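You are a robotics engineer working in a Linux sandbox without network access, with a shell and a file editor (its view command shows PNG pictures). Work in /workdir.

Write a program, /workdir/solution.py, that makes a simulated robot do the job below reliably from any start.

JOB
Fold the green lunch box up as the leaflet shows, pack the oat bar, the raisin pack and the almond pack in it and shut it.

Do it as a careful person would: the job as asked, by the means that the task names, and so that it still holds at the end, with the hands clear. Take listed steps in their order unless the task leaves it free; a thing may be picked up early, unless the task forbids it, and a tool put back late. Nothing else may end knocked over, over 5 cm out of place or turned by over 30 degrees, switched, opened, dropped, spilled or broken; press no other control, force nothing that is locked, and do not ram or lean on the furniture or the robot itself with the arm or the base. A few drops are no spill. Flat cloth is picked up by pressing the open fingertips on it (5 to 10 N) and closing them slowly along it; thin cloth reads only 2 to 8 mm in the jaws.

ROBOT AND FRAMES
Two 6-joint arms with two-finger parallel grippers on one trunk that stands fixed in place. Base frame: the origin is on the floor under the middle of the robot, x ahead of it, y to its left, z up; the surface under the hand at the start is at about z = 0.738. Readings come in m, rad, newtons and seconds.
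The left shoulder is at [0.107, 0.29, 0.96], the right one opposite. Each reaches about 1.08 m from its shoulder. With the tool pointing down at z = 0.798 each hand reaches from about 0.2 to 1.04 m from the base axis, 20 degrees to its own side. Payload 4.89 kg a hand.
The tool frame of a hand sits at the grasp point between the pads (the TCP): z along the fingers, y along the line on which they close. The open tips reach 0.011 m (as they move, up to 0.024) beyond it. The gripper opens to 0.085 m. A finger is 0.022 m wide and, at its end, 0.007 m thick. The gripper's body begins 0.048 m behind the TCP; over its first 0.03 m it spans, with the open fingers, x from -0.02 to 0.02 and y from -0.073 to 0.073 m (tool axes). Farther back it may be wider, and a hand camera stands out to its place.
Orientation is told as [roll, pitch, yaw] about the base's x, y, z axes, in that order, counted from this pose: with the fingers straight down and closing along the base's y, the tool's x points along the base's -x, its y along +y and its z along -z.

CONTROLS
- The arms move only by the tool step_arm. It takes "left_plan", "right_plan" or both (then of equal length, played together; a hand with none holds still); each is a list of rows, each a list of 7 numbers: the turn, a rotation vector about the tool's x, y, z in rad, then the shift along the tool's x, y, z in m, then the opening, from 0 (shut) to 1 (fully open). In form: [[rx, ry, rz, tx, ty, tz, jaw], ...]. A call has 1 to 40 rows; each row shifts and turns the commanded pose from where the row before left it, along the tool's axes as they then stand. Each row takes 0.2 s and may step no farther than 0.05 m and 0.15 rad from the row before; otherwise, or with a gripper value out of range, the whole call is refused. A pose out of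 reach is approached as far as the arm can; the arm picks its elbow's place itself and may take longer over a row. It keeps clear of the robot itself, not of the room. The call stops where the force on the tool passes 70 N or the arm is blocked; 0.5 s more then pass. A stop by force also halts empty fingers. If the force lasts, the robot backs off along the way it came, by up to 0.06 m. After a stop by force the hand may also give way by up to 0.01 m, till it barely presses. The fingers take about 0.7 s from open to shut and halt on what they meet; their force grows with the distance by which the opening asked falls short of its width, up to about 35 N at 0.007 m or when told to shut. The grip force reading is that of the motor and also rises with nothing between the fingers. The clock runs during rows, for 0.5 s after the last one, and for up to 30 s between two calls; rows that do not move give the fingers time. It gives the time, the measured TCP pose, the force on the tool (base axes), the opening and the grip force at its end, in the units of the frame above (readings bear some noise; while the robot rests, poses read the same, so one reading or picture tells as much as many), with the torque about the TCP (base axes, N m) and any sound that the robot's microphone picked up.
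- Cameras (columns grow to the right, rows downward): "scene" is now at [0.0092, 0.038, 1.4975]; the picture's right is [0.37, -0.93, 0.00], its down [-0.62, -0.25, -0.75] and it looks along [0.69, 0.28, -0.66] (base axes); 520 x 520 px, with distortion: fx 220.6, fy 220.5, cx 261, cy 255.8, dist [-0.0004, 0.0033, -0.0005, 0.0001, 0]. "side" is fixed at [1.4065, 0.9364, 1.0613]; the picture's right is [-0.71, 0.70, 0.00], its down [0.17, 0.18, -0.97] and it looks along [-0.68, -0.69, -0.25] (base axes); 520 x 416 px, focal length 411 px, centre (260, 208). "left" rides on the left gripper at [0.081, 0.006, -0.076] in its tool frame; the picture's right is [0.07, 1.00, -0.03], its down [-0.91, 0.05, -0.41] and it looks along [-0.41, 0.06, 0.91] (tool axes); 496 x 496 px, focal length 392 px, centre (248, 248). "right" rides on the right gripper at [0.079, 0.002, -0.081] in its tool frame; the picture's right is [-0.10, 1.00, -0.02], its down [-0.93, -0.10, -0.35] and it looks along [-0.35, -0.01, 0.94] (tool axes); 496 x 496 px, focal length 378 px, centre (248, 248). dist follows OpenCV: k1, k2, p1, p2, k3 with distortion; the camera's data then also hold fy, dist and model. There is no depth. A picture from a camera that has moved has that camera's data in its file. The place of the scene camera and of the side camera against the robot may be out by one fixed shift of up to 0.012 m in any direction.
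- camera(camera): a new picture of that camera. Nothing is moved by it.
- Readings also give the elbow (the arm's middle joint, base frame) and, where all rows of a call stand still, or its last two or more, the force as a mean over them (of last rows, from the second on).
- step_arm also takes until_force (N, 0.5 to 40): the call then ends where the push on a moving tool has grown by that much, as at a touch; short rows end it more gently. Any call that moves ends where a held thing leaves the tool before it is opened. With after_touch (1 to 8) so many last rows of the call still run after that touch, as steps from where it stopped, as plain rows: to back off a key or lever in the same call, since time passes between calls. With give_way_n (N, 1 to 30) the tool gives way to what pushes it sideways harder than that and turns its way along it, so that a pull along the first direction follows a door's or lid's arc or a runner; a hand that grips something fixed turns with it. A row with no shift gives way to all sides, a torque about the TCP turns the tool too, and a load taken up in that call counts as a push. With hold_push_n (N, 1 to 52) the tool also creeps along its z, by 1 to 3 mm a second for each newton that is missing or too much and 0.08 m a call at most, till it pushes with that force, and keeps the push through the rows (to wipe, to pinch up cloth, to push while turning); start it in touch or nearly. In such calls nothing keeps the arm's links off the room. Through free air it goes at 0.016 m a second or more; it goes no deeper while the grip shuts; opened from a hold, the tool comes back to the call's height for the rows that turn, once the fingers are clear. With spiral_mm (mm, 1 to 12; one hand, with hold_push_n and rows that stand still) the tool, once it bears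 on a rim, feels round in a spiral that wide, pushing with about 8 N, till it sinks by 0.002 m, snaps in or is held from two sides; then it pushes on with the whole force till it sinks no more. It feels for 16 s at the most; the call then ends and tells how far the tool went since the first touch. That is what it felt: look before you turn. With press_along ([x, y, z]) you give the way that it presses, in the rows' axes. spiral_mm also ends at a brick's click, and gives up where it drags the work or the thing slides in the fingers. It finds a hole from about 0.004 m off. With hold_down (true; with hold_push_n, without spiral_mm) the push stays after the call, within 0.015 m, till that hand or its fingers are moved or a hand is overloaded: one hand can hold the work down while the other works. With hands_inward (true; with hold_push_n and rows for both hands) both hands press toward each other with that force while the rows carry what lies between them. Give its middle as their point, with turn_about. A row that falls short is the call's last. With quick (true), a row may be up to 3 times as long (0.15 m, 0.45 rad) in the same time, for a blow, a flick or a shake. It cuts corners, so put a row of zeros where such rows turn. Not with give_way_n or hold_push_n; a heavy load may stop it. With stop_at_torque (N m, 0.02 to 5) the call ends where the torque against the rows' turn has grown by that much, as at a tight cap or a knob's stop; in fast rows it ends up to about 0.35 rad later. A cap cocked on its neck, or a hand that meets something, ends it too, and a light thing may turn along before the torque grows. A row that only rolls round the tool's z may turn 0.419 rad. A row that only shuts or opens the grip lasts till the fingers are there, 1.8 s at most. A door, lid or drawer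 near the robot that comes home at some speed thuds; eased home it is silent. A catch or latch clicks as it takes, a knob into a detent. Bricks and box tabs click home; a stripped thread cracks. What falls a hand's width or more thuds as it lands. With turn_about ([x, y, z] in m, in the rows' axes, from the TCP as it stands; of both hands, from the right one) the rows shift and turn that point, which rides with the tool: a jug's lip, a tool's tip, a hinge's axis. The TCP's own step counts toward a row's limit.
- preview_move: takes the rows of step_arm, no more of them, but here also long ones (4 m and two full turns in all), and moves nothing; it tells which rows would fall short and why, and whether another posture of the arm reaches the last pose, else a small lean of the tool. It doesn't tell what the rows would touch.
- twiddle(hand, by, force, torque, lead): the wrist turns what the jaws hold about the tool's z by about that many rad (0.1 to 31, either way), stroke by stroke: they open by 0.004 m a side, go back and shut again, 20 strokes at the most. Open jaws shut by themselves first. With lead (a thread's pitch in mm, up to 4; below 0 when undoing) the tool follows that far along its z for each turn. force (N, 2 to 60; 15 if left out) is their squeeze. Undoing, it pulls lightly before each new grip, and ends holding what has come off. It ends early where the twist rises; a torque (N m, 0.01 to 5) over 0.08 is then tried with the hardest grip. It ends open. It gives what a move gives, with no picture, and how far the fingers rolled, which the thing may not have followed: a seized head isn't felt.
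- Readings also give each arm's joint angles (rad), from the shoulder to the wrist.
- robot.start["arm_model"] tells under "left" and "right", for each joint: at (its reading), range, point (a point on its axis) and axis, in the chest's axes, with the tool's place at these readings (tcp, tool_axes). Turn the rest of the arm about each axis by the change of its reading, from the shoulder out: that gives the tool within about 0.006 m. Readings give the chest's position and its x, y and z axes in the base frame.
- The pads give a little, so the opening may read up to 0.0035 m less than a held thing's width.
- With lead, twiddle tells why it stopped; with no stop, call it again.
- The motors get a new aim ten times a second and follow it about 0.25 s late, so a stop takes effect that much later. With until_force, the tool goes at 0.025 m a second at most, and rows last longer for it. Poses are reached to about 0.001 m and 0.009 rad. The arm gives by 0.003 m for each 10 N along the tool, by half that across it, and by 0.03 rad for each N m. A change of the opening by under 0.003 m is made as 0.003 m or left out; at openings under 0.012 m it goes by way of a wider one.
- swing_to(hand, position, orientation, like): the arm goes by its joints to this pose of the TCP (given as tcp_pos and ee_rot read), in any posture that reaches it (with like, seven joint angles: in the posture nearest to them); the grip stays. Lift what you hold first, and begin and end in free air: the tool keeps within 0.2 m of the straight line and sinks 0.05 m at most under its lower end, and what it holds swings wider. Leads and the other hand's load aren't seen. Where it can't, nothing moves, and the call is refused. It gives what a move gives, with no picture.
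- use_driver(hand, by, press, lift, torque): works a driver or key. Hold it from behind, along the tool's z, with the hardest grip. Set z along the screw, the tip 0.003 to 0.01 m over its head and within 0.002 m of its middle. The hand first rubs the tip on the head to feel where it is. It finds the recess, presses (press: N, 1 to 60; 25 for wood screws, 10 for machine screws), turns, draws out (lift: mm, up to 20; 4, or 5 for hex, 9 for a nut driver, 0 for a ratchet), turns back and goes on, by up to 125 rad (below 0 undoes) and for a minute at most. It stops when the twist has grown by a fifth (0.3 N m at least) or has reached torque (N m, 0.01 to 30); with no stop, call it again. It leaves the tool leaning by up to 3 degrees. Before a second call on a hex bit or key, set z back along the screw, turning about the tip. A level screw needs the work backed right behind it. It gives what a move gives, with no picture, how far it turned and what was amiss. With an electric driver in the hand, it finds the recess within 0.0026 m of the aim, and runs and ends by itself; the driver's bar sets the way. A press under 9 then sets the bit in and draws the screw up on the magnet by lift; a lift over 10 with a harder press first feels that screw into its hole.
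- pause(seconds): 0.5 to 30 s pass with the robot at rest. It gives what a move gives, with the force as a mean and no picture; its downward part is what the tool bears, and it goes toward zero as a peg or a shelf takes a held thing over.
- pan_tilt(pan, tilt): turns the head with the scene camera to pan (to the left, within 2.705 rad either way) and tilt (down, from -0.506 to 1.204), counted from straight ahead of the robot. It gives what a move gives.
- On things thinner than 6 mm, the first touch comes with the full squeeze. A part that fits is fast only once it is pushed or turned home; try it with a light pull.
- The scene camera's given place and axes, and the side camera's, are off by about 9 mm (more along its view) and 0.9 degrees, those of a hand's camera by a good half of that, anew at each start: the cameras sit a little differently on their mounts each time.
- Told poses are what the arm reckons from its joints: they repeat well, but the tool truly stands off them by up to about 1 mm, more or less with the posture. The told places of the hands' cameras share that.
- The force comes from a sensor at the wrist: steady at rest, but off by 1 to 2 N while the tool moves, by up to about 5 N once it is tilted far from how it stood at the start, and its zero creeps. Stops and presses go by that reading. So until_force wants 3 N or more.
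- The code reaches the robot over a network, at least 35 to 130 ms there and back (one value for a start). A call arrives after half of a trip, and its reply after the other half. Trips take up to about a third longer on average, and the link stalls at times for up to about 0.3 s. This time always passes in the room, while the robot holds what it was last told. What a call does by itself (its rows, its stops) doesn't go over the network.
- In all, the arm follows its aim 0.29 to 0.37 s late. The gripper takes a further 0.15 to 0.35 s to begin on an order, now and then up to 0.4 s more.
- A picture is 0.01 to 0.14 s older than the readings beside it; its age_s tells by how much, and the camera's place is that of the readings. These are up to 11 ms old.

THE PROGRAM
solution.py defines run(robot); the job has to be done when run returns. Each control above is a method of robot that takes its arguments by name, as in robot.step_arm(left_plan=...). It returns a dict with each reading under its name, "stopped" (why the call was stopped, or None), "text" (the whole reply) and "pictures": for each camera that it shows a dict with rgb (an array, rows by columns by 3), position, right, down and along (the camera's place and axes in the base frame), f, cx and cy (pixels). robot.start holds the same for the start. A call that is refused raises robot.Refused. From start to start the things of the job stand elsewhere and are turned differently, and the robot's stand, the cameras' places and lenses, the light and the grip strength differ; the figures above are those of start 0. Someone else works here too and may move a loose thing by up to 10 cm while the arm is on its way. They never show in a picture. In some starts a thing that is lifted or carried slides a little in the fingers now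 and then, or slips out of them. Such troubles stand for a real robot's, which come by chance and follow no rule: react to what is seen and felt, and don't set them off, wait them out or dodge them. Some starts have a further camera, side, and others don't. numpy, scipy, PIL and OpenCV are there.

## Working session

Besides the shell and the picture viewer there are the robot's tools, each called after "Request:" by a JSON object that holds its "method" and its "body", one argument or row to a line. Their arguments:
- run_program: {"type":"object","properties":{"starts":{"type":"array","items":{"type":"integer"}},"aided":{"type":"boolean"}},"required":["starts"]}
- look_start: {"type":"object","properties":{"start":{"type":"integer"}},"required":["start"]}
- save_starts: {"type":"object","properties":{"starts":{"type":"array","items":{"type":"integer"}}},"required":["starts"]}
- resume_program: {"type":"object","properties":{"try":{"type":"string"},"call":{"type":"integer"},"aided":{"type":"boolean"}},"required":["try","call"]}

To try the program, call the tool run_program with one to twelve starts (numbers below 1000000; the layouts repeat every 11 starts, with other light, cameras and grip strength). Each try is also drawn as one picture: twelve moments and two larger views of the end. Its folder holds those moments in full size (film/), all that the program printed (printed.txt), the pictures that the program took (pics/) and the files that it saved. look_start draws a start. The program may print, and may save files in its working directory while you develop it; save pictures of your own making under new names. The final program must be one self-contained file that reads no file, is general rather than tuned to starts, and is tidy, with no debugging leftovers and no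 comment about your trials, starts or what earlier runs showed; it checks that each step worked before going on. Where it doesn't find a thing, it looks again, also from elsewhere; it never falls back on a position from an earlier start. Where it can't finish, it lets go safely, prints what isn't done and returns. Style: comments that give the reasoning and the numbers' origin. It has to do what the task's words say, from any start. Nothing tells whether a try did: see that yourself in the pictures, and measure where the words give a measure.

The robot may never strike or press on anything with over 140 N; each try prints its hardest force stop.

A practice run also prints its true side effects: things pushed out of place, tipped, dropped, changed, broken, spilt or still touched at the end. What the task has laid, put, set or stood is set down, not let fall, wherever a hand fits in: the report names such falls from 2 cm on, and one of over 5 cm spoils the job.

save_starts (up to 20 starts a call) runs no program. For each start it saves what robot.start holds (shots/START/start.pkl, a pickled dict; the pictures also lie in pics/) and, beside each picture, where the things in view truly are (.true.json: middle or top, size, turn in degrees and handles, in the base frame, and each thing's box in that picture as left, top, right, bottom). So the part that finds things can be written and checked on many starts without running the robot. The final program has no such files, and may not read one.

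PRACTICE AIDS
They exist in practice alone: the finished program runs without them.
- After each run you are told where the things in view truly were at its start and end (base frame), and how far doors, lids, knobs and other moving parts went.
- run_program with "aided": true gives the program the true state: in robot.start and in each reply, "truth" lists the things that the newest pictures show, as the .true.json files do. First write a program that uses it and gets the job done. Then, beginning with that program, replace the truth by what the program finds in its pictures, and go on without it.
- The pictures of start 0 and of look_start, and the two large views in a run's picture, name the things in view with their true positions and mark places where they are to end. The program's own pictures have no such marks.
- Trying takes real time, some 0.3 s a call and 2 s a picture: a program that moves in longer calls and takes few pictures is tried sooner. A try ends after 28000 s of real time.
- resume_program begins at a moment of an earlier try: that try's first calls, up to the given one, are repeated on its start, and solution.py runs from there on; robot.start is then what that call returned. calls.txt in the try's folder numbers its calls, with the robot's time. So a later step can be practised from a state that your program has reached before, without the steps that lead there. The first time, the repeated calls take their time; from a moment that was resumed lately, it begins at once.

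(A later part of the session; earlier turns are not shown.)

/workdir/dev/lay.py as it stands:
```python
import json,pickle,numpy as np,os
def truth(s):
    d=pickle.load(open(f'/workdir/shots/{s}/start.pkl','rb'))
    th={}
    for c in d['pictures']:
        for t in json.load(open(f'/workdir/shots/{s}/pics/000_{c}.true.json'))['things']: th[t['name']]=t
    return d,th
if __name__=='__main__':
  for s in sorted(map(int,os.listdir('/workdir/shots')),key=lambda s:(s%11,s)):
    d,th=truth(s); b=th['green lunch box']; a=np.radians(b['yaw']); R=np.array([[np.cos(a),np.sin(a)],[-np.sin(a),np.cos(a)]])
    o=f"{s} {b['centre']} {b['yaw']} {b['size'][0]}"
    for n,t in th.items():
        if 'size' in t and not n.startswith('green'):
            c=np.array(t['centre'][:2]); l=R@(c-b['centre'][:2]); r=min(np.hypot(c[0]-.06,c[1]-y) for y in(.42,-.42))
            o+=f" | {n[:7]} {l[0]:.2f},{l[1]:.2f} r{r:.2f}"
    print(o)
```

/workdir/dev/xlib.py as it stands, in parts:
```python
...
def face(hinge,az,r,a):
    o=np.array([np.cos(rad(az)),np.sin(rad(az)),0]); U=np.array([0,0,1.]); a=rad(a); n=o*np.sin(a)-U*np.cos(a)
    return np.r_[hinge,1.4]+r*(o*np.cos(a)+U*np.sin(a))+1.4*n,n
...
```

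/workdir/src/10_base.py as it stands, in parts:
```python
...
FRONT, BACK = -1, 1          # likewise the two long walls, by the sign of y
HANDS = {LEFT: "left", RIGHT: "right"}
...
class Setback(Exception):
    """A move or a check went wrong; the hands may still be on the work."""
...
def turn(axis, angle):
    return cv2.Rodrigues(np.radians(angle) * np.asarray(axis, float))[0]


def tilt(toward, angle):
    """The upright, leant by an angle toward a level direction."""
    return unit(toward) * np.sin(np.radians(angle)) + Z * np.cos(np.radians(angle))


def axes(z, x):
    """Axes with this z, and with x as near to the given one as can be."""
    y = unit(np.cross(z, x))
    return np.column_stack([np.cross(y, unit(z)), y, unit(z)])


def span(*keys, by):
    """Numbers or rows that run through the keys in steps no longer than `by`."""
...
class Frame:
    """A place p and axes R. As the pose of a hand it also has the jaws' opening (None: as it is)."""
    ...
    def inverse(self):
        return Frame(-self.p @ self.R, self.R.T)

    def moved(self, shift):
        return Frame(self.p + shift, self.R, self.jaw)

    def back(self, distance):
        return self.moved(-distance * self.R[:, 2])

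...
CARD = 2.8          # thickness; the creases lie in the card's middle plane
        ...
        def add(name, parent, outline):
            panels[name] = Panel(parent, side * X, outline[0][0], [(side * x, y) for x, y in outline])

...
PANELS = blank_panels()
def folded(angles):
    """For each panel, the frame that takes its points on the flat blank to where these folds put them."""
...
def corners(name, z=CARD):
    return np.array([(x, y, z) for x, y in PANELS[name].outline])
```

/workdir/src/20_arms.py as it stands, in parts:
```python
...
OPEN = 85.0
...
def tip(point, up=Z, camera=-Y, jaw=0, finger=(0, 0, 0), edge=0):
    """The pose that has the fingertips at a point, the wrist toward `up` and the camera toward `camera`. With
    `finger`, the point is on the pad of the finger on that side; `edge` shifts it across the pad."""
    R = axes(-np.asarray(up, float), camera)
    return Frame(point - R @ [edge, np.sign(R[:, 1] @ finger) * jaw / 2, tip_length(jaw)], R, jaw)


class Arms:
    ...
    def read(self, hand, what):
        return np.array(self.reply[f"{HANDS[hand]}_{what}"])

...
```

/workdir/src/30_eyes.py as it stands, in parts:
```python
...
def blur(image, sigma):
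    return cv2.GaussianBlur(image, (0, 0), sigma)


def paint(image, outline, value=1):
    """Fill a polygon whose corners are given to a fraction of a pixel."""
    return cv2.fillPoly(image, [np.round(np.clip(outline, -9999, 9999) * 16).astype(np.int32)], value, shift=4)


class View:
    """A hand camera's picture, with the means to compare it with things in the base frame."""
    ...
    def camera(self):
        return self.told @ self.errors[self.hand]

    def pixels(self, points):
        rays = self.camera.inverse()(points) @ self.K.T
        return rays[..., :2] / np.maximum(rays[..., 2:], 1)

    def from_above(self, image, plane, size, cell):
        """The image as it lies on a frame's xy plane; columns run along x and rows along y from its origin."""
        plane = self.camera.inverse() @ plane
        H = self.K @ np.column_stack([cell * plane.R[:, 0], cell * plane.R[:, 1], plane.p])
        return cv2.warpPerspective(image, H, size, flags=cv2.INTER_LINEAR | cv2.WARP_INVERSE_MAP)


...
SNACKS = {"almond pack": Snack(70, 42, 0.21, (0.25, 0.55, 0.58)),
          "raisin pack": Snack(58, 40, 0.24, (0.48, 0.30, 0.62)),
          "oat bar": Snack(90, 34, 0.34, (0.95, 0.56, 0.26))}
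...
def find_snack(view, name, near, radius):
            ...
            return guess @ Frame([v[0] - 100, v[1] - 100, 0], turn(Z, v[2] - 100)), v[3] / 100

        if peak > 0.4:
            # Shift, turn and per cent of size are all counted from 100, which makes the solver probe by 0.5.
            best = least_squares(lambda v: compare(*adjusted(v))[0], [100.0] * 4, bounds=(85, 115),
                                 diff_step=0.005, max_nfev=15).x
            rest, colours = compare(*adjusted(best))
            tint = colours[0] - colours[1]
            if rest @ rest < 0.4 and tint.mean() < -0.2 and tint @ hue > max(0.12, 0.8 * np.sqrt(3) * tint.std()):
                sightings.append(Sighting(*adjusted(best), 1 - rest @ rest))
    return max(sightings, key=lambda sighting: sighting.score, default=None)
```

```bash
cd /workdir && sed -i 's/rest @ rest < 0.4 and/rest @ rest < 0.25 and/' src/30_eyes.py && cat > src/40_box.py <<'E'
# ---------------------------------------------------------------- finding the box

class Box:
    """Where the box stands and how far each panel is folded."""

    def __init__(self, place, angles=None):
        self.place, self.angles = place, dict(angles or dict.fromkeys(PANELS, 0.0))

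    def faces(self):
        """Each panel's inner and outer face, and the way that the inner one looks, in the base frame."""
        frames = {name: self.place @ frame for name, frame in folded(self.angles).items()}
        return [(frame(corners(name)), frame(corners(name, 0)), frame.R[:, 2]) for name, frame in frames.items()]


def shrink(image, level):
    return blur(cv2.resize(image, None, fx=1 / level, fy=1 / level, interpolation=cv2.INTER_AREA), 1)


def silhouette(view, faces, level):
    """The green that a view should show, `level` times smaller than its picture. Only the face toward the camera
    counts, as cut edges are brown."""
    eye = view.camera.p
    canvas = np.zeros([4 * round(size / level) for size in view.green.shape], np.uint8)
    for inner, outer, normal in faces:
        paint(canvas, (view.pixels(inner if (eye - inner[0]) @ normal > 0 else outer) + 0.5) * 4 / level - 0.5, 255)
    return blur(cv2.resize(canvas, None, fx=0.25, fy=0.25, interpolation=cv2.INTER_AREA) / np.float32(255), 1)


def greenness(view, faces):
    """1 on the card and 0 on the table, by the colours that these two have in this very picture."""
    expected = cv2.resize(silhouette(view, faces, 4), view.green.shape[::-1])
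    on_card = (expected > 0.9) & (view.free > 0)
    around = (expected < 0.1) & (blur(expected, 20) > 0.03) & (view.free > 0)
    if on_card.sum() < 500:
        raise Setback("the box is out of view")
    card, table = np.percentile(view.green[on_card], 60), np.percentile(view.green[around], 40)
    return np.clip((view.green - (card + table) / 2) * 2 / max(card - table, 0.1) + 0.5, 0, 1).astype(np.float32)


def fit_box(views, box, loose=(), doubtful=(), calibrate=False):
    """Move and fold the model till its outline matches the views. `loose` panels may have moved a little, and
    `doubtful` ones may stand at any angle. With `calibrate`, the cameras' seats on the hands are fitted too.
    Gives the box and how well it matches (1 at best)."""
    loose, errors = list(loose), views[0].errors
    start = np.r_[box.place.p[:2], box.place.yaw, [box.angles[name] for name in loose], [0] * 12 * calibrate]
    spread = np.r_[30, 30, 10, [12] * len(loose), ([5] * 3 + [0.5] * 3) * 2 * calibrate]      # how far each may be off
    probe = np.r_[1, 1, 0.3, [0.7] * len(loose), ([1] * 3 + [0.15] * 3) * 2 * calibrate]      # about a pixel's worth
    green = [greenness(view, box.faces()) for view in views]
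    seen = {level: np.concatenate([shrink(image, level).ravel() for image in green]) for level in (8, 4, 2)}
    free = {level: np.concatenate([shrink(view.free, level).ravel() > 0.9 for view in views]) for level in seen}

    def model(v):
        for hand, error in zip(HANDS, v[3 + len(loose):].reshape(-1, 6)):
            errors[hand] = Frame(error[:3], turn(error[3:], 1))
        return Box(Frame([*v[:2], box.place.p[2]], turn(Z, v[2])), {**box.angles, **dict(zip(loose, v[3:]))})

    def drawn(v, level):
        faces = model(v).faces()
        return np.concatenate([silhouette(view, faces, level).ravel() for view in views])

    def misfit(v, level):
        rest = (drawn(v, level) - seen[level])[free[level]]
        return level * rest @ rest + np.sum(((v - start) / spread) ** 2)

    # First try each number alone over its whole range: the box may have been moved, or a fold may have failed.
    v = start.copy()
    ranges = [(3 + loose.index(name), np.arange(0, 121, 8)) for name in doubtful]
    ranges += [(i, start[i] + spread[i] * np.arange(-4, 4.1, 0.4)) for i in range(3)]
    for i, values in ranges * 2:
        v = min([v] + [np.r_[v[:i], value, v[i + 1:]] for value in values], key=lambda trial: misfit(trial, 8))
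    # Then Gauss-Newton steps from coarse to fine, which heed large misfits (other green things) less.
    for level in (8, 8, 8, 4, 4, 4, 2, 2, 2, 2):
        image = drawn(v, level)
        rim = free[level] & (image > 0.005) & (image < 0.995)
        rest = (seen[level] - image)[rim]
        slopes = np.array([(drawn(v + step, level) - drawn(v - step, level))[rim] / (2 * step.sum())
                           for step in np.diag(probe * level / 3)])
        weighted = slopes * level / (1 + (rest / 0.3) ** 2)
        v += np.linalg.solve(weighted @ slopes.T + np.diag(spread ** -2.0), weighted @ rest - (v - start) / spread ** 2)
    image = drawn(v, 8)
    near = free[8] & (image > 0.005)
    return model(v), 1 - np.abs(image - seen[8])[near].sum() / image[near].sum()


# ---------------------------------------------------------------- the table

class Table:
    """A map of the table top as the survey's views show it, in 2 mm cells that cover all the arms can reach."""
    CELL, CORNER, SIZE = 2, (150, -860), (560, 860)

    def __init__(self, views, height):
        self.views, self.plane = views, Frame([*self.CORNER, height])
        self.seen = [self.flat(view, view.free) > 0.99 for view in views]
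        self.to_edge = self.to_obstacle = None

    def flat(self, view, image):
        return view.from_above(image, self.plane, self.SIZE, self.CELL)

    def cells(self, points):
        return (np.asarray(points)[..., :2] - self.CORNER) / self.CELL

    def at(self, layer, points):
        column, row = np.moveaxis(np.clip(self.cells(points), 0, np.subtract(self.SIZE, 1)).astype(int), -1, 0)
        return layer[row, column]

    def distances(self, outlines):
        """For each cell, how far it is from the nearest of these polygons."""
        mask = np.ones(self.SIZE[::-1], np.uint8)
        for outline in outlines:
            paint(mask, self.cells(outline), 0)
        return self.depth(mask)

    def depth(self, mask):
        return self.CELL * cv2.distanceTransform(mask.astype(np.uint8), cv2.DIST_L2, 5).clip(0, 999)

    def find_blank(self):
        """The place and turn at which the blank's shape is greenest against a 25 mm border round it."""
        green = sum(self.flat(view, view.green) * seen for view, seen in zip(self.views, self.seen))
        green = shrink((green / np.maximum(sum(self.seen), 1)).clip(-0.2, 0.5).astype(np.float32), 4)
        cell, best = 4 * self.CELL, (0.2, None)          # card and wood differ by 0.35 or more in any light
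        for yaw in range(0, 360, 4):
            shape = np.zeros((81, 81), np.float32)
            for name in PANELS:
                paint(shape, Frame(R=turn(Z, yaw))(corners(name))[:, :2] / cell + 40)
            border = cv2.dilate(shape, np.ones((7, 7))) - shape
            _, peak, _, spot = cv2.minMaxLoc(cv2.filter2D(green, -1, shape / shape.sum() - border / border.sum()))
            if peak > best[0]:
                best = peak, Box(self.plane @ Frame([*(cell * np.add(spot, 0.4)), 0], turn(Z, yaw)))
        return best[1]

    def find_top(self, known):
        """Find the top's edges and what stands on it, apart from the `known` outlines. The ground may have the
        wood's colour, but only the top's grain lies alike in two views that are both laid onto the top's plane."""
        grains = []
        for view, seen in zip(self.views, self.seen):
            grey = self.flat(view, view.log.mean(2))
            grain = blur(grey, 0.8) - blur(grey, 3)
            grains.append(seen * grain / np.sqrt(blur(grain * grain, 3) + 1e-5))
        power = [blur(grain * grain, 7) for grain in grains]
        top, judged = self.distances(known) < 20, np.zeros(self.SIZE[::-1], bool)
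        for i, view in enumerate(self.views):
            for j in range(max(0, i - 2), i):
                if self.views[j].hand == view.hand:          # one camera's errors are the same in both views
                    both = self.seen[i] & self.seen[j]
                    top |= both & (blur(grains[i] * grains[j], 7) > 0.55 * np.sqrt(power[i] * power[j] + 0.01))
                    judged |= both
        disc = cv2.getStructuringElement(cv2.MORPH_ELLIPSE, (17, 17))
        _, parts, sizes, _ = cv2.connectedComponentsWithStats(cv2.morphologyEx(np.uint8(top), cv2.MORPH_OPEN, disc))
        top = parts == 1 + np.argmax(sizes[1:, cv2.CC_STAT_AREA])

        # The top is a rectangle, so what breaks into the snuggest rectangle round it is something standing on it.
        rows, columns = np.indices(top.shape, np.float32)
        edge = top & (self.depth(top) < 4)

        def rectangle(angle):
            inside = judged | top
            for a in np.radians([angle, angle + 90]):
                along = columns * np.float32(np.cos(a)) + rows * np.float32(np.sin(a))
                inside &= (along >= along[edge].min()) & (along <= along[edge].max())
            return inside

        inside = min(map(rectangle, range(90)), key=np.count_nonzero)
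        self.to_edge = self.depth(inside)
        self.to_obstacle = self.depth(1 - cv2.morphologyEx(np.uint8(~top & (self.to_edge > 16)), cv2.MORPH_OPEN, disc))


E
cat > src/50_strokes.py <<'E'
# ---------------------------------------------------------------- the folding strokes, in the box frame
#
# A crease keeps about half of the angle that it is bent to, and up to 60 % if it is held there for half a minute.
# So a panel that is to stand at 90 degrees is bent to 155 degrees or more. A stroke is a list of poses, in which
# a number stands for so many seconds of holding still.

Edge = namedtuple("Edge", "crease out camera length lean")          # lean: of the hand, as it lets the edge go
Hold = namedtuple("Hold", "pose force preload")


def flap_edge(hand):
    return Edge((20 * hand, 213.6), Y, hand * X, 49.4, 10)          # leaning farther would cost reach


def front_edge(hand):
    return Edge((24 * hand, -54), -Y, hand * X, 54.4, 20)          # just beside the thumb notch


def side_edge(hand):
    return Edge((149.3 * hand, 0), hand * X, -Y, 57.2, 20)          # the rim's two creases bend as one


def pad(edge, radius, angle, lean, jaw=60):
    """The end of the outer finger's pad under a panel that stands at this angle, so far from its crease."""
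    point = np.r_[edge.crease, CARD / 2] + radius * tilt(edge.out, 90 - angle) + CARD / 2 * tilt(edge.out, 180 - angle)
    return tip(point, tilt(edge.out, lean), edge.camera, jaw, finger=edge.out)


def lift_stroke(edge):
    """No finger gets under flat card. So the pad presses on the cut edge (5 mm of the arm's give are about 10 N),
    takes it up by friction as far as that grips, and lets it down gently, since a snap would undo the crease."""
    up = span((0, 5, 5), (30, 4.4, 15), (62, 4.4, 20), by=4)
    down = span((55, 3, 20), (27, 3, edge.lean), by=7) + [(27, -6, edge.lean)]
    return [pad(edge, edge.length - bite, angle, lean) for angle, bite, lean in up + down]


def sweep(edge, jaw, *keys, by=5):
    """Carry a panel round on the pad, overlapping it by 12 mm. Keys: angle, radius of its edge, lean of the hand."""
    return [pad(edge, radius, angle, lean, jaw).back(-12) if angle < 90 - lean
            else pad(edge, radius - 12, angle, lean, jaw) for angle, radius, lean in span(*keys, by=by)]


def poke(panel, point, angles, up, camera=-Y):
    """The shut fingertips laid against a point of a panel's outer face."""
    frame = folded(angles)[panel]
    outward = -frame.R[:, 2]
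    ends = np.array([(x, side * y, z) for x in (-11, 11) for side in (-1, 1) for y, z in ((7, 0), (13, -5))])
    stand_off = np.max(-ends @ axes(-np.array(up), camera).T @ outward)
    return tip(frame([*point, 0]) + stand_off * outward, up, camera)


def back_stroke(hand):
    """Flap, lid and back wall go over together, as only the flap has a free edge. The back wall's crease has the
    longest lever, so it takes nearly all of the bend."""
    edge = Edge((20 * hand, 54), Y, hand * X, None, None)
    over = sweep(edge, 68, (5, 213, 10), (5.5, 203, 10), (20, 196, 10), (25, 194, 12), (45, 194, 20), (60, 194, 20),
                 (120, 194, 0), (152, 194, 0), by=3)
    return over + [10] + sweep(edge, 68, (152, 194, 0), (120, 194, 0), (60, 194, 20), by=4)


def push_stroke(hand, start, end, seconds):
    """Push on the back wall itself, coming in from the side under the lid, which leans over it."""
    def at(angle):
        up = (0.4 * hand, np.interp(angle, [55, 90, 150], [1.2, 0.75, 0]), 1)
        return poke(("wall", BACK), (35 * hand, 94), {("wall", BACK): angle}, up, (hand, 0.6, 0))

    way = [tip([210 * hand, 40, 136], Z, hand * X), at(start).moved([140 * hand, 15, 15]), at(start).moved(15 * Y)]
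    push = [at(angle) for angle in span(start, end, by=5)]
    return way + push + [seconds] + (way + push)[::-1]


def front_stroke(hand, start):
    edge = Edge((35 * hand, -54), -Y, hand * X, None, None)
    over = sweep(edge, 42, (start, 61, 20), (start, 53, 20), (60, 53, 20), (156, 53, 30))
    return over + [30] + sweep(edge, 42, (156, 53, 30), (60, 53, 20))


def ear_stroke(hand, end):
    """Fold an ear flat onto its wall and let it spring back at once, which leaves it square. At the back the hand
    leans far out to pass under the lid's wing."""
    leans = np.array({BACK: [(-25, 1.15, 0.45), (0, 1.15, 0.4), (45, 1.1, -0.1), (90, 0.7, -0.4), (130, 0.4, -0.5),
                             (180, 0.3, -0.5)],
                      FRONT: [(0, 0.3, -0.6), (45, 0.45, -0.45), (90, 0.5, -0.2), (180, 0.35, 0)]}[end]).T

    def at(angle):
        up = (hand * np.interp(angle, leans[0], leans[1]), np.interp(angle, leans[0], leans[2]), 1)
        return poke(("ear", hand, end), (124.6 * hand, 69 * end), {("wall", end): 80, ("ear", hand, end): angle}, up)

    push = [at(angle) for angle in span(-22, 185, 75, by=7)]
    return [push[0].back(50).moved(30 * Z), push[0].back(30)] + push + [push[-1].back(80)]


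def side_stroke(hand):
    """Stand a side up against the ears; it sinks back to about 40 degrees."""
    edge = Edge((90.7 * hand, 0), hand * X, -Y, None, None)
    return (sweep(edge, 51, (9, 122, 20), (10, 112, 20), (40, 105, 20), (50, 105, 20))
            + sweep(edge, 21, (50, 105, 20), (60, 105, 20), (104, 105, 26), (50, 105, 20), (50, 120, 20)))


def roll_stroke(hand):
    """The outer finger brings the side upright and bends the inner wall over the ears, the inner finger draws that
    down inside the box, and the two then squeeze the walls together. Keys: x of the two pads, and their height."""
    def at(inner, outer, height):
        return tip([hand * (inner + outer) / 2, 0, height], tilt(-Y, 15), jaw=outer - inner)

    keys = span((185, 233, 125), (185, 233, 75), (150, 198, 82), (110, 158, 90), (66, 114, 86), by=8)
    keys += span((66, 114, 86), (52, 100, 72), (48, 96, 58), (46, 94, 48), (48, 93, 38), (56, 92.5, 28),
                 (64, 92.2, 22), (74, 92.2, 18), (80, 92.2, 18), (85, 90, 18), by=3)
    return [at(*key) for key in keys] + [0.5] + [at(72, 102, 18)] * 4 + [at(72, 102, 90)]


def on_rim(hand, y, height):
    return tip([86 * hand, y, height], tilt(-Y, 12), edge=11)


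def wing_stroke(hand, seconds):
    """Fold a wing flat onto the lid, which gives a little. It has to stay at 87 degrees or more, or it would land
    on the side wall's rim when the lid shuts."""
    def at(angle):
        up = (hand * np.interp(angle, [45, 150], [1, 0.55]), np.interp(angle, [0, 60, 150], [0.5, -0.2, -0.6]), 1)
        lid = np.interp(angle, [0, 60, 150, 175], [7, 12, -2, -10])
        return poke(("wing", hand), (115.8 * hand, 164), {("wall", BACK): 90, "lid": lid, ("wing", hand): angle}, up)

    out, home = ([at(angle) for angle in span(*ends, by=7)] for ends in ((-35, 175), (175, 55)))
    return [out[0].back(40)] + out + [seconds] + home + [home[-1].back(70)]


def on_lid(lid, distance):
    """A point on the middle line of the lid's outside, so far from the flap's crease."""
    return folded({("wall", BACK): 90, "lid": lid})["lid"]([0, 213.6 - distance, 0])


def on_flap(lid, flap, distance):
    return folded({("wall", BACK): 90, "lid": lid, "flap": flap})["flap"]([0, 213.6 + distance, 0])


def flap_stroke(hand, lid, flap):
    """A push on the upright flap's face would only bend the lid. So the fingertip drags the flap forward till its
    edge slides under the tip, and presses that edge down in line with the lid's crease; then it goes on with the
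    face, as far as the wings let it (117 degrees)."""
    def at(point, lean=0, edge=0):
        return tip(point + 25 * hand * X, tilt(-Y, lean), edge=edge)

    if flap < 40:
        behind = on_lid(lid, 0)[1] + 22
        stroke = [at(point) for point in span((0, behind, 240), (0, behind, 185), (0, -25, 185), by=15)]
        stroke += [at(on_flap(*key[:2], 49.4) - CARD / 2 * Z, key[2])
                   for key in span((24, 24, 0), (19, 36, 12), (12, 52, 18), (4, 75, 18), (0, 100, 18), by=5)]
    else:
        stroke = [at(on_flap(*key, 38), 18, -11) for key in span((lid, 20), (0, 100), by=5)]
    return (stroke + [at(on_flap(0, angle, 38), 18, -11) for angle in (108, 113, 118)] + [3]
            + [at(on_flap(0, angle, 38), lean, -11) for angle, lean in span((118, 18), (45, 0), by=8)])


def open_stroke(edge, angle):
    """Push the flap's edge back till the lid leans by the angle, to make room for a hand over the box."""
    far = on_flap(angle, 55, 49.4)[1] - 11
    return [tip([0, y, edge[2] - 22], tilt(-Y, 10)) for y in span(edge[1] - 30, far, edge[1] - 10, by=8)]


def tuck_stroke(hand, lid):
    """The rear finger brings the lid half way down. The front finger then bends the flap in to 112 degrees, since
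    it clears the front wall only from 103 on, and both carry on till it is inside. The rear finger ends the job."""
    def rear(point, lean, jaw=50):
        return tip(point, tilt(-Y, lean), hand * X, jaw, finger=Y)

    def both(angle, flap, distance):
        front = on_flap(angle, flap, distance)
        line = np.linspace(on_lid(angle, 5), on_lid(angle, 90), 400)
        point = line[np.argmin(abs(np.linalg.norm(line - front, axis=1) - 50))]
        return rear(point, np.degrees(np.arctan2(point[2] - front[2], point[1] - front[1])))

    first = min(lid - 13, 15)
    push = [rear(on_lid(angle, distance), lean, OPEN)
            for angle, distance, lean in span((first, 12, 0), (15, 25, 0), (45, 25, -22), by=4)]
    return (push + [rear(on_lid(45, 25), -22, jaw) for jaw in (78, 71, 64, 57, 50, 50, 50)] + [0.5]
            + [both(*key) for key in span((45, 45, 28), (52, 112, 36), by=7)]
            + [both(*key) for key in span((52, 112, 36), (64, 112, 32), (74, 106, 22), by=1.5)]
            + [rear([0, y, z], lean) for y, z, lean in span((0, 72, 10), (-25, 72, 8), (-28, 58, 5), by=4)])


def bear(point, toward, lean, force, preload=(0, 0, 0)):
    """Shut fingertips bearing on flat card. The preload (N) works against the push that the other hand will give."""
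    pose = tip([*point, CARD], tilt([*toward, 0], lean))
    return Hold(pose.moved(Z * (np.abs(pose.R[2, :2]) @ [11, 6] + 1)), force, np.array(preload))


def lid_hold(hand):
    return bear((25 * hand, 140), (hand, -0.27), 25, 35, 6 * Y)


def side_hold(hand):
    return bear((112 * hand, -22), (hand, -0.18), 50, 25)          # leaning well out of the lid's way


def floor_hold(hand):
    return bear((25 * hand, 10), (hand, -0.36), 28, 35, -6 * Y)


def middle_hold(hand):
    return bear((20 * hand, 5), (hand, -1.4), 16, 30, -3 * hand * X)          # steep, to fit between the ears


def rim_hold(hand):
    """Open fingers on the outer edge of a side wall: the one place that the closing lid leaves free."""
    return Hold(tip([92.1 * hand, 0, 58.8], tilt(hand * X, 25), hand * X, 68, edge=-4), 22, np.zeros(3))


def front_pinch(hand):
    """Take the front wall between the fingers, wherever it leans, and set it upright."""
    keys = [(-66, 70, 42), (-66, 28, 42), (-60, 28, 25), (-54, 28, 13)] + [(-54, 28, 0)] * 3
    return [tip([52 * hand, y, z], tilt(hand * X, 7), hand * X, jaw) for y, z, jaw in keys]


def side_pinch(hand):
    grip = [tip([87.5 * hand, -26, 40], tilt(-Y, 30), jaw=jaw) for jaw in (30, 4, 4, 4, 4)]
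    return [grip[0].back(80)] + grip


E
cat > src/60_room.py <<'E'
# ---------------------------------------------------------------- reach and room

class Room:
    """Tells by how many mm a pose is within an arm's reach, and clear of the robot and of what stands around."""
    # From arm_model: TCP to wrist, wrist link, the wrist's offset from the arm's plane, upper arm plus forearm.
    HAND, LINK, OFFSET, ARM = 242, 100, 134, 817

    def __init__(self, start):
        self.shoulders = {hand: 1000 * np.add(start["chest position"], start["arm_model"][name]["point"][0])
                          for hand, name in HANDS.items()}
        self.table = None

    def joints(self, hand, p, R):
        """The wrist's two joints and the forearm's end, and how far out the wrist is; for arrays of poses too."""
        wrist = p - self.HAND * R[..., 2]
        x, y, _ = np.moveaxis(wrist - self.shoulders[hand], -1, 0)
        out = np.sqrt(np.maximum(x * x + y * y - self.OFFSET ** 2, 1))
        pan = np.arctan2(y, x) - hand * np.arctan2(self.OFFSET, out)
        across = np.stack([-np.sin(pan), np.cos(pan), 0 * pan], -1)
        link = np.cross(R[..., 2], across)
        second = wrist - self.LINK * link / np.linalg.norm(link, axis=-1, keepdims=True)
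        return wrist, second, second - hand * self.OFFSET * across, out

    def reach(self, hand, p, R):
        """The last 10 mm are left unused, as a straight arm follows badly."""
        return self.ARM - 10 - np.linalg.norm(self.joints(hand, p, R)[2] - self.shoulders[hand], axis=-1)

    def spare(self, hand, p, R):
        *joints, out = self.joints(hand, p, R)
        spare = np.minimum(self.reach(hand, p, R), out - 200)          # nearer in, the hand would meet its own arm
        # Balls round the fingertips, knuckles, camera, flange and wrist. A thing on the table counts as 350 high.
        balls = [(p + R @ centre, radius) for centre, radius in
                 (([0, 0, 10], 25), ([0, 0, -45], 60), ([80, 0, -80], 35), ([0, 0, -150], 45))]
        for centre, radius in balls + [(joint, 55) for joint in joints]:
            beside = self.table.at(self.table.to_obstacle, centre)
            above = np.maximum(centre[..., 2] - self.table.plane.p[2] - 350, 0)
            spare = np.minimum(spare, np.hypot(beside, above) - radius)
        return spare

    def spare_at(self, places, work):
        """The least spare room of some work (box frame poses for each hand), for each of these places of the box."""
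        turns, spots = np.array([place.R for place in places]), np.array([place.p for place in places])
        spares = []
        for hand, stroke in work.items():
            # Poses within some 25 mm and 10 degrees of each other need only one check.
            poses = {(*np.round(pose.p / 25), *np.round(6 * pose.R[:, 2])): pose
                     for pose in stroke if isinstance(pose, Frame)}
            spares += [self.spare(hand, spots + turns @ pose.p, turns @ pose.R) for pose in poses.values()]
        return np.min(spares, 0)


def back_work(hand):
    return {hand: lift_stroke(flap_edge(hand)) + back_stroke(hand), -hand: [lid_hold(-hand).pose, side_hold(-hand).pose]}


def push_work(hand):
    return {hand: push_stroke(hand, 60, 156, 0), -hand: [side_hold(-hand).pose]}


def front_work(hand):
    return {hand: lift_stroke(front_edge(hand)) + front_stroke(hand, 20), -hand: [floor_hold(-hand).pose]}


def lid_work(hand):
    return {hand: flap_stroke(hand, 0, 25) + tuck_stroke(hand, -20), -hand: [rim_hold(-hand).pose]}


def side_work(hand):
    return {hand: ear_stroke(hand, BACK) + ear_stroke(hand, FRONT) + lift_stroke(side_edge(hand))
            + roll_stroke(hand) + wing_stroke(hand, 0) + side_pinch(hand)}


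def between(start, goal, part):
    """A place on the blank's way: it slides straight and turns evenly."""
    return Frame(start.p + part * (goal.p - start.p), turn(Z, part * (start.inverse() @ goal).yaw) @ start.R)


def footprint(place):
    return [place(corners(name)) for name in PANELS]


def choose_place(room, start):
    """Where to fold. Both arms must get at their side of the box, so it is to lie about squarely before the robot
    with the lid away, and to give way from there only as far as the table's edge or an obstacle asks."""
    table, outline = room.table, np.vstack(footprint(Frame()))
    pressed = [(x, y, 0) for x in (-190, 190) for y in (-30, 30)] + [(x, y, 0) for x in (-40, 40) for y in (-110, 265)]
    places, spares = [], []
    leeway = min(table.at(table.to_obstacle, start(outline)).min() - 5, 25)
    for x in range(410, 720, 15):
        for y in range(-360, 361, 15):
            for yaw in range(-140, -39, 10):
                place = Frame([x, y, start.p[2]], turn(Z, yaw))
                spare = min(table.at(table.to_edge, place(pressed)).min(),
                            table.at(table.to_obstacle, place(outline)).min()) - 20
                if spare > 0:
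                    places.append(place)
                    spares.append(spare)
    if not places:
        raise Setback("the table has no room for the blank")
    spares = [spares] + [room.spare_at(places, side_work(hand)) for hand in HANDS]
    spares += [np.maximum(*(room.spare_at(places, work(hand)) for hand in HANDS))          # either hand may do these
               for work in (back_work, push_work, front_work, lid_work)]
    cost = [0.04 * np.hypot(place.p[0] - 545, place.p[1]) + 0.3 * abs(place.yaw + 90) for place in places]
    for i in np.argsort(cost - np.min(spares, 0).clip(None, 35)):
        way = [between(start, places[i], part)(outline) for part in np.linspace(0, 1, 20)]
        if table.at(table.to_obstacle, way).min() >= leeway:
            return places[i]
    raise Setback("the blank can't be slid to a free place")


E
cat > dev/test_plan.py <<'E'
import sys,glob,time,pickle; sys.path.insert(0,'/workdir/dev')
from lay import *
for f in sorted(glob.glob('/workdir/src/*.py')): exec(open(f).read())
np.set_printoptions(precision=1,suppress=True); T=[]
for f in sys.argv[1:]:
    s=int(f.split('start')[1].split('/')[0]); d,th=truth(s); D=pickle.load(open(f,'rb')); er={h:Frame() for h in HANDS}; b=th['green lunch box']
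    mt={h:Frame(1000*np.array(d[c+'_tcp_pos']),np.diag([-1.,1,-1])).inverse()@View(d['pictures'][c],h,Frame(),er).told for h,c in HANDS.items()}
    V=[View(p,h,View(p,h,Frame(),er).told@mt[h].inverse(),er) for h,p,_ in D][:14]; t=time.time()
    box=Table(V,738).find_blank(); print(s,box.place.p,box.place.yaw,b['centre'],b['yaw'],round(time.time()-t,1))
    z=b['foot_top_z'][0]*1000; tb=Table(V,z); box.place.p[2]=z
    kn=[Frame(1000*np.array(th[n]['centre']),turn(Z,th[n]['yaw']))([(a*500*th[n]['size'][0],c*500*th[n]['size'][1],0) for a,c in((1,1),(1,-1),(-1,-1),(-1,1))]) for n in SNACKS]
    tb.find_top(footprint(box.place)+kn); room=Room(d); room.table=tb; t1=time.time(); g=choose_place(room,box.place)
    print('   ',g.p,round(g.yaw),round(t1-t,1),round(time.time()-t1,1),{w.__name__[:-5]:[int(room.spare_at([g],w(h))[0]) for h in HANDS] for w in(side_work,back_work,push_work,front_work,lid_work)})
    col=(sum(tb.flat(v,np.exp(v.log))*m[...,None] for v,m in zip(V,tb.seen))/np.maximum(sum(tb.seen),1)[...,None]).clip(0,255).astype('uint8')[...,::-1].copy()
    for m,c in((tb.to_edge>0,(255,255,0)),(tb.to_obstacle==0,(0,0,255)),(tb.distances(footprint(g))==0,(0,255,255))): cv2.drawContours(col,cv2.findContours(np.uint8(m),1,1)[0],-1,c,2)
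    T.append(cv2.resize(col.transpose(1,0,2)[::-1,::-1],None,fx=.55,fy=.55,interpolation=cv2.INTER_AREA))
while len(T)%3:T.append(T[0]*0)
cv2.imwrite('/tmp/o.png',np.vstack([np.hstack(T[i:i+3]) for i in range(0,len(T),3)]))
E
python3 dev/test_plan.py runs/034_*/survey.pkl
```

```text
1 [729.2 367.2 738. ] -156.00000000000003 [0.736, 0.367, 0.738] -155.0 0.2
    [515.  30. 736.] -90 0.5 0.9 {'side': [56, 104], 'back': [61, 34], 'push': [82, 61], 'front': [229, 271], 'lid': [205, 172]}
14 [ 753.2 -320.8  738. ] -4.000000000000019 [0.76, -0.322, 0.737] -3.0 0.2
    [ 515. -270.  736.] -40 0.5 1.0 {'side': [-16, 43], 'back': [9, 24], 'push': [-55, 22], 'front': [51, 141], 'lid': [54, 149]}
26 [729.2 383.2 738. ] -140.0 [0.739, 0.381, 0.739] -141.0 0.2
    [530.  60. 737.] -110 0.5 0.9 {'side': [95, 138], 'back': [22, 40], 'push': [16, 47], 'front': [189, 310], 'lid': [191, 168]}
8 [753.2 359.2 738. ] -144.00000000000003 [0.769, 0.359, 0.732] -143.0 0.2Traceback (most recent call last):
  File "/workdir/dev/test_plan.py", line 12, in <module>
    tb.find_top(footprint(box.place)+kn); room=Room(d); room.table=tb; t1=time.time(); g=choose_place(room,box.place)
                                                                                         ~~~~~~~~~~~~^^^^^^^^^^^^^^^^
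  File "<string>", line 108, in choose_place
Setback: the blank can't be slid to a free place
```

View /tmp/o.png

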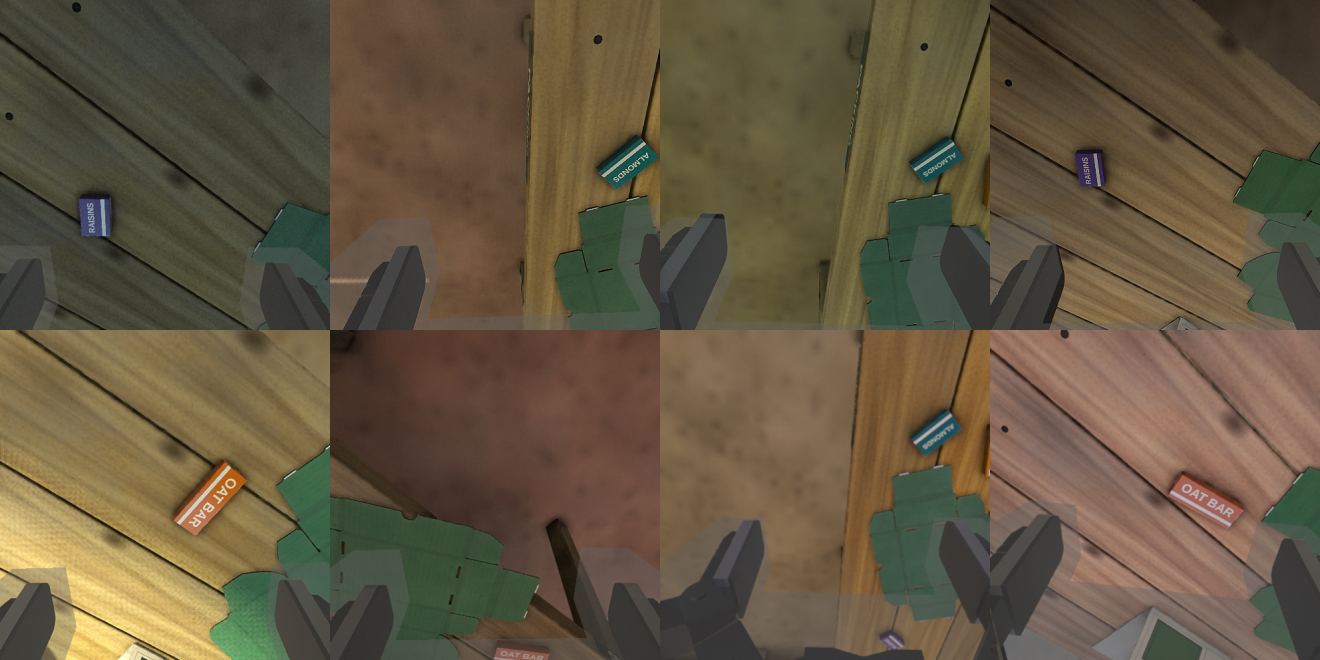

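```bash
cd /workdir && ls . src dev && wc -l src/*.py && cat src/10_base.py src/20_arms.py
```

```text
.:
dev
pics
runs
shots
solution.py
src
start0

dev:
exp.py
exp_ears.py
exp_lid.py
exp_tray.py
exp_tuck.py
exp_walls.py
geo.py
kin.py
lay.py
lg.sh
mk.sh
mont.py
ortho.py
survey_exp.py
test_plan.py
test_snack.py
xlib.py

src:
10_base.py
20_arms.py
30_eyes.py
40_box.py
50_strokes.py
60_room.py
  145 src/10_base.py
   93 src/20_arms.py
  140 src/30_eyes.py
  166 src/40_box.py
  219 src/50_strokes.py
  110 src/60_room.py
  873 total
"""Fold the green lunch box, pack the three snacks in it and shut it.

Plan
  1. Survey the table with the hand cameras and choose a place where both arms reach round the box.
  2. Park the snacks that lie in the way and slide the flat blank to that place.
  3. Fold in the leaflet's order: front and back wall, four ears, side walls, inner walls rolled in till their
     tabs click, lid wings and tuck flap. The card weighs less than its creases resist, so one hand always
     holds it while the other folds.
  4. Lay the snacks in, tuck the lid in and press it home.
After every step both hand cameras look, and a model of the blank is fitted to their pictures. That tells where
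the box now stands and how far each crease is folded, so a step that fell short is done again.

Lengths are in mm, angles in degrees and forces in N, except where the robot is called. The box frame has its
origin on the table under the middle of the box's floor, y toward the lid and z up.
"""
from collections import namedtuple

import cv2
import numpy as np
from scipy.optimize import least_squares
from scipy.spatial.transform import Rotation

LEFT, RIGHT = -1, 1          # a hand goes by the sign of the box's x on its side
FRONT, BACK = -1, 1          # likewise the two long walls, by the sign of y
HANDS = {LEFT: "left", RIGHT: "right"}
X, Y, Z = np.eye(3)


class Setback(Exception):
    """A move or a check went wrong; the hands may still be on the work."""


# ---------------------------------------------------------------- geometry

def unit(v):
    return np.asarray(v, float) / np.linalg.norm(v)


def turn(axis, angle):
    return cv2.Rodrigues(np.radians(angle) * np.asarray(axis, float))[0]


def tilt(toward, angle):
    """The upright, leant by an angle toward a level direction."""
    return unit(toward) * np.sin(np.radians(angle)) + Z * np.cos(np.radians(angle))


def axes(z, x):
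    """Axes with this z, and with x as near to the given one as can be."""
    y = unit(np.cross(z, x))
    return np.column_stack([np.cross(y, unit(z)), y, unit(z)])


def span(*keys, by):
    """Numbers or rows that run through the keys in steps no longer than `by`."""
    values = [np.asarray(keys[0], float)]
    for key in keys[1:]:
        count = max(1, int(np.ceil(np.abs(key - values[-1]).max() / by)))
        values += list(np.linspace(values[-1], key, count + 1)[1:])
    return values


class Frame:
    """A place p and axes R. As the pose of a hand it also has the jaws' opening (None: as it is)."""

    def __init__(self, p=(0, 0, 0), R=np.eye(3), jaw=None):
        self.p, self.R, self.jaw = np.array(p, float), R, jaw

    def __call__(self, points):
        return np.asarray(points) @ self.R.T + self.p

    def __matmul__(self, other):
        return Frame(self(other.p), self.R @ other.R, other.jaw)

    def inverse(self):
        return Frame(-self.p @ self.R, self.R.T)

    def moved(self, shift):
        return Frame(self.p + shift, self.R, self.jaw)

    def back(self, distance):
        return self.moved(-distance * self.R[:, 2])

    def above(self, height):
        return self.moved(Z * max(0, height - self.p[2]))

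    def opened(self, jaw):
        return Frame(self.p, self.R, jaw)

    @property
    def yaw(self):
        return np.degrees(np.arctan2(self.R[1, 0], self.R[0, 0]))


# ---------------------------------------------------------------- the blank

CARD = 2.8          # thickness; the creases lie in the card's middle plane
Panel = namedtuple("Panel", "parent out crease outline")


def blank_panels():
    """The die cut, measured in close pictures of the flat blank. Each panel hangs on its parent by a crease that
    lies `crease` from the origin in the direction `out`, and folds upward."""
    def whole(half):
        return half + [(-x, y) for x, y in half[::-1]]

    panels = {
        "floor": Panel(None, None, None, whole([(90.7, -54), (90.7, 54)])),
        ("wall", FRONT): Panel("floor", -Y, 54, whole([(87.6, -54), (87.6, -108.5), (11, -108.5), (6, -99)])),
        ("wall", BACK): Panel("floor", Y, 54, whole([(87.6, 54), (87.6, 109)])),
        "lid": Panel(("wall", BACK), Y, 109, whole([(79.8, 109), (79.8, 213.6)])),
        "flap": Panel("lid", Y, 213.6, whole([(75, 213.6), (75, 246), (70, 257), (58, 263)]))}
    ear = [(87.6, 57), (135, 57), (138, 63), (138, 91), (113, 106), (87.6, 107)]
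    wing = [(79.8, 111), (101, 121), (110, 131), (123, 150), (125.5, 158), (125.5, 190), (79.8, 207)]
    for side in HANDS:
        def add(name, parent, outline):
            panels[name] = Panel(parent, side * X, outline[0][0], [(side * x, y) for x, y in outline])

        for end in (FRONT, BACK):
            add(("ear", side, end), ("wall", end), [(x, end * y) for x, y in ear])
        add(("outer", side), "floor", [(90.7, -55.5), (146, -55.5), (146, 55.5), (90.7, 55.5)])
        add(("rim", side), ("outer", side), [(146, -52), (152.5, -52), (152.5, 52), (146, 52)])
        add(("inner", side), ("rim", side), [(152.5, -51.5), (206.5, -48), (206.5, 48), (152.5, 51.5)])
        add(("wing", side), "lid", wing)
    return panels


PANELS = blank_panels()


def folded(angles):
    """For each panel, the frame that takes its points on the flat blank to where these folds put them."""
    frames = {"floor": Frame()}
    for name, panel in PANELS.items():
        if panel.parent:
            pivot = panel.out * panel.crease + Z * CARD / 2
            R = turn([panel.out[1], -panel.out[0], 0], angles.get(name, 0))
            frames[name] = frames[panel.parent] @ Frame(pivot - R @ pivot, R)
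    return frames


def corners(name, z=CARD):
    return np.array([(x, y, z) for x, y in PANELS[name].outline])


# ---------------------------------------------------------------- the arms

OPEN = 85.0


def tip_length(jaw):
    """How far the fingertips stand beyond the TCP: they swing on 57.5 mm links, from 11 open to 24 shut."""
    return np.sqrt(57.5 ** 2 - (jaw / 2 - 5.6) ** 2) - 33.1


def tip(point, up=Z, camera=-Y, jaw=0, finger=(0, 0, 0), edge=0):
    """The pose that has the fingertips at a point, the wrist toward `up` and the camera toward `camera`. With
    `finger`, the point is on the pad of the finger on that side; `edge` shifts it across the pad."""
    R = axes(-np.asarray(up, float), camera)
    return Frame(point - R @ [edge, np.sign(R[:, 1] @ finger) * jaw / 2, tip_length(jaw)], R, jaw)


class Arms:
    """Turns lists of poses in the base frame into the rows of step_arm."""

    def __init__(self, robot):
        self.robot, self.reply, self.clicks = robot, robot.pause(seconds=0.5), 0
        self.aim = {hand: self.pose(hand).opened(min(OPEN, self.width(hand))) for hand in HANDS}

    def read(self, hand, what):
        return np.array(self.reply[f"{HANDS[hand]}_{what}"])

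    def pose(self, hand):
        R = Rotation.from_euler("xyz", self.read(hand, "ee_rot")).as_matrix()
        return Frame(1000 * self.read(hand, "tcp_pos"), R @ np.diag([-1, 1, -1]))

    def width(self, hand):
        return 1000 * float(self.read(hand, "gripper_width"))

    def resync(self, hand):
        """After a stop or a press the robot counts its rows from where the hand really is."""
        self.aim[hand] = self.pose(hand).opened(self.aim[hand].jaw)

    def wait(self, seconds):
        while seconds >= 0.5:
            self.reply = self.robot.pause(seconds=float(min(seconds, 30)))
            seconds -= 30

    def move(self, hand, poses, step=30, **options):
        """Go through the poses. Returns whether a touch asked for by until_force ended the move."""
        way, last = [], self.aim[hand]
        for pose in poses:
            spin = Rotation.from_matrix(last.R.T @ pose.R).as_rotvec(degrees=True)
            count = int(max(np.linalg.norm(pose.p - last.p) / step, np.linalg.norm(spin) / 8)) + 1
            jaw = last.jaw if pose.jaw is None else pose.jaw
            way += [Frame(last.p + (pose.p - last.p) * part, last.R @ turn(spin, part), jaw)
                    for part in np.arange(1, count + 1) / count]
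            last = way[-1]
        repeats = 0
        while way:
            batch, rows = way[:40], []
            for pose in batch:
                row = self.aim[hand].inverse() @ pose
                rows.append(np.r_[Rotation.from_matrix(row.R).as_rotvec(), row.p / 1000, pose.jaw / OPEN].tolist())
                self.aim[hand] = pose
            self.reply = self.robot.step_arm(**{HANDS[hand] + "_plan": rows}, **options)
            text, stopped = self.reply["text"], self.reply["stopped"]
            self.clicks += text.count("click")
            if not stopped and "out of reach" not in text:
                way = way[40:]
                continue
            self.resync(hand)
            if "held thing left" in text and repeats < 6:
                # Also told when card slides off a finger, as it is meant to: carry on from that row.
                way = way[int(text.split("stopped in row ")[1].split()[0].strip(":")) - 1:]
                repeats += 1
            elif stopped and "until_force" in options:
                return True
            else:
                raise Setback(f"the {HANDS[hand]} hand stopped: {stopped or 'out of reach'}")
        return False

    def touch(self, hand, pose, force=3):
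        """Creep toward a pose; gives the pose of the touch, or None if nothing was met."""
        return self.aim[hand] if self.move(hand, [pose], step=2, until_force=force) else None

    def press(self, hand, force, poses=None):
        """Bear straight down with this force, and go on doing so after the call."""
        self.move(hand, poses or [self.aim[hand]] * 6, step=10, hold_push_n=force, hold_down=True,
                  press_along=(-self.aim[hand].R[2]).tolist())

    def ease(self, hand):
        """End a press. The arm has given by up to 20 mm, so the aim is known again only after rising by more."""
        self.resync(hand)
        self.move(hand, [self.aim[hand].moved(22 * Z)] * 2, step=12)
        self.resync(hand)
```

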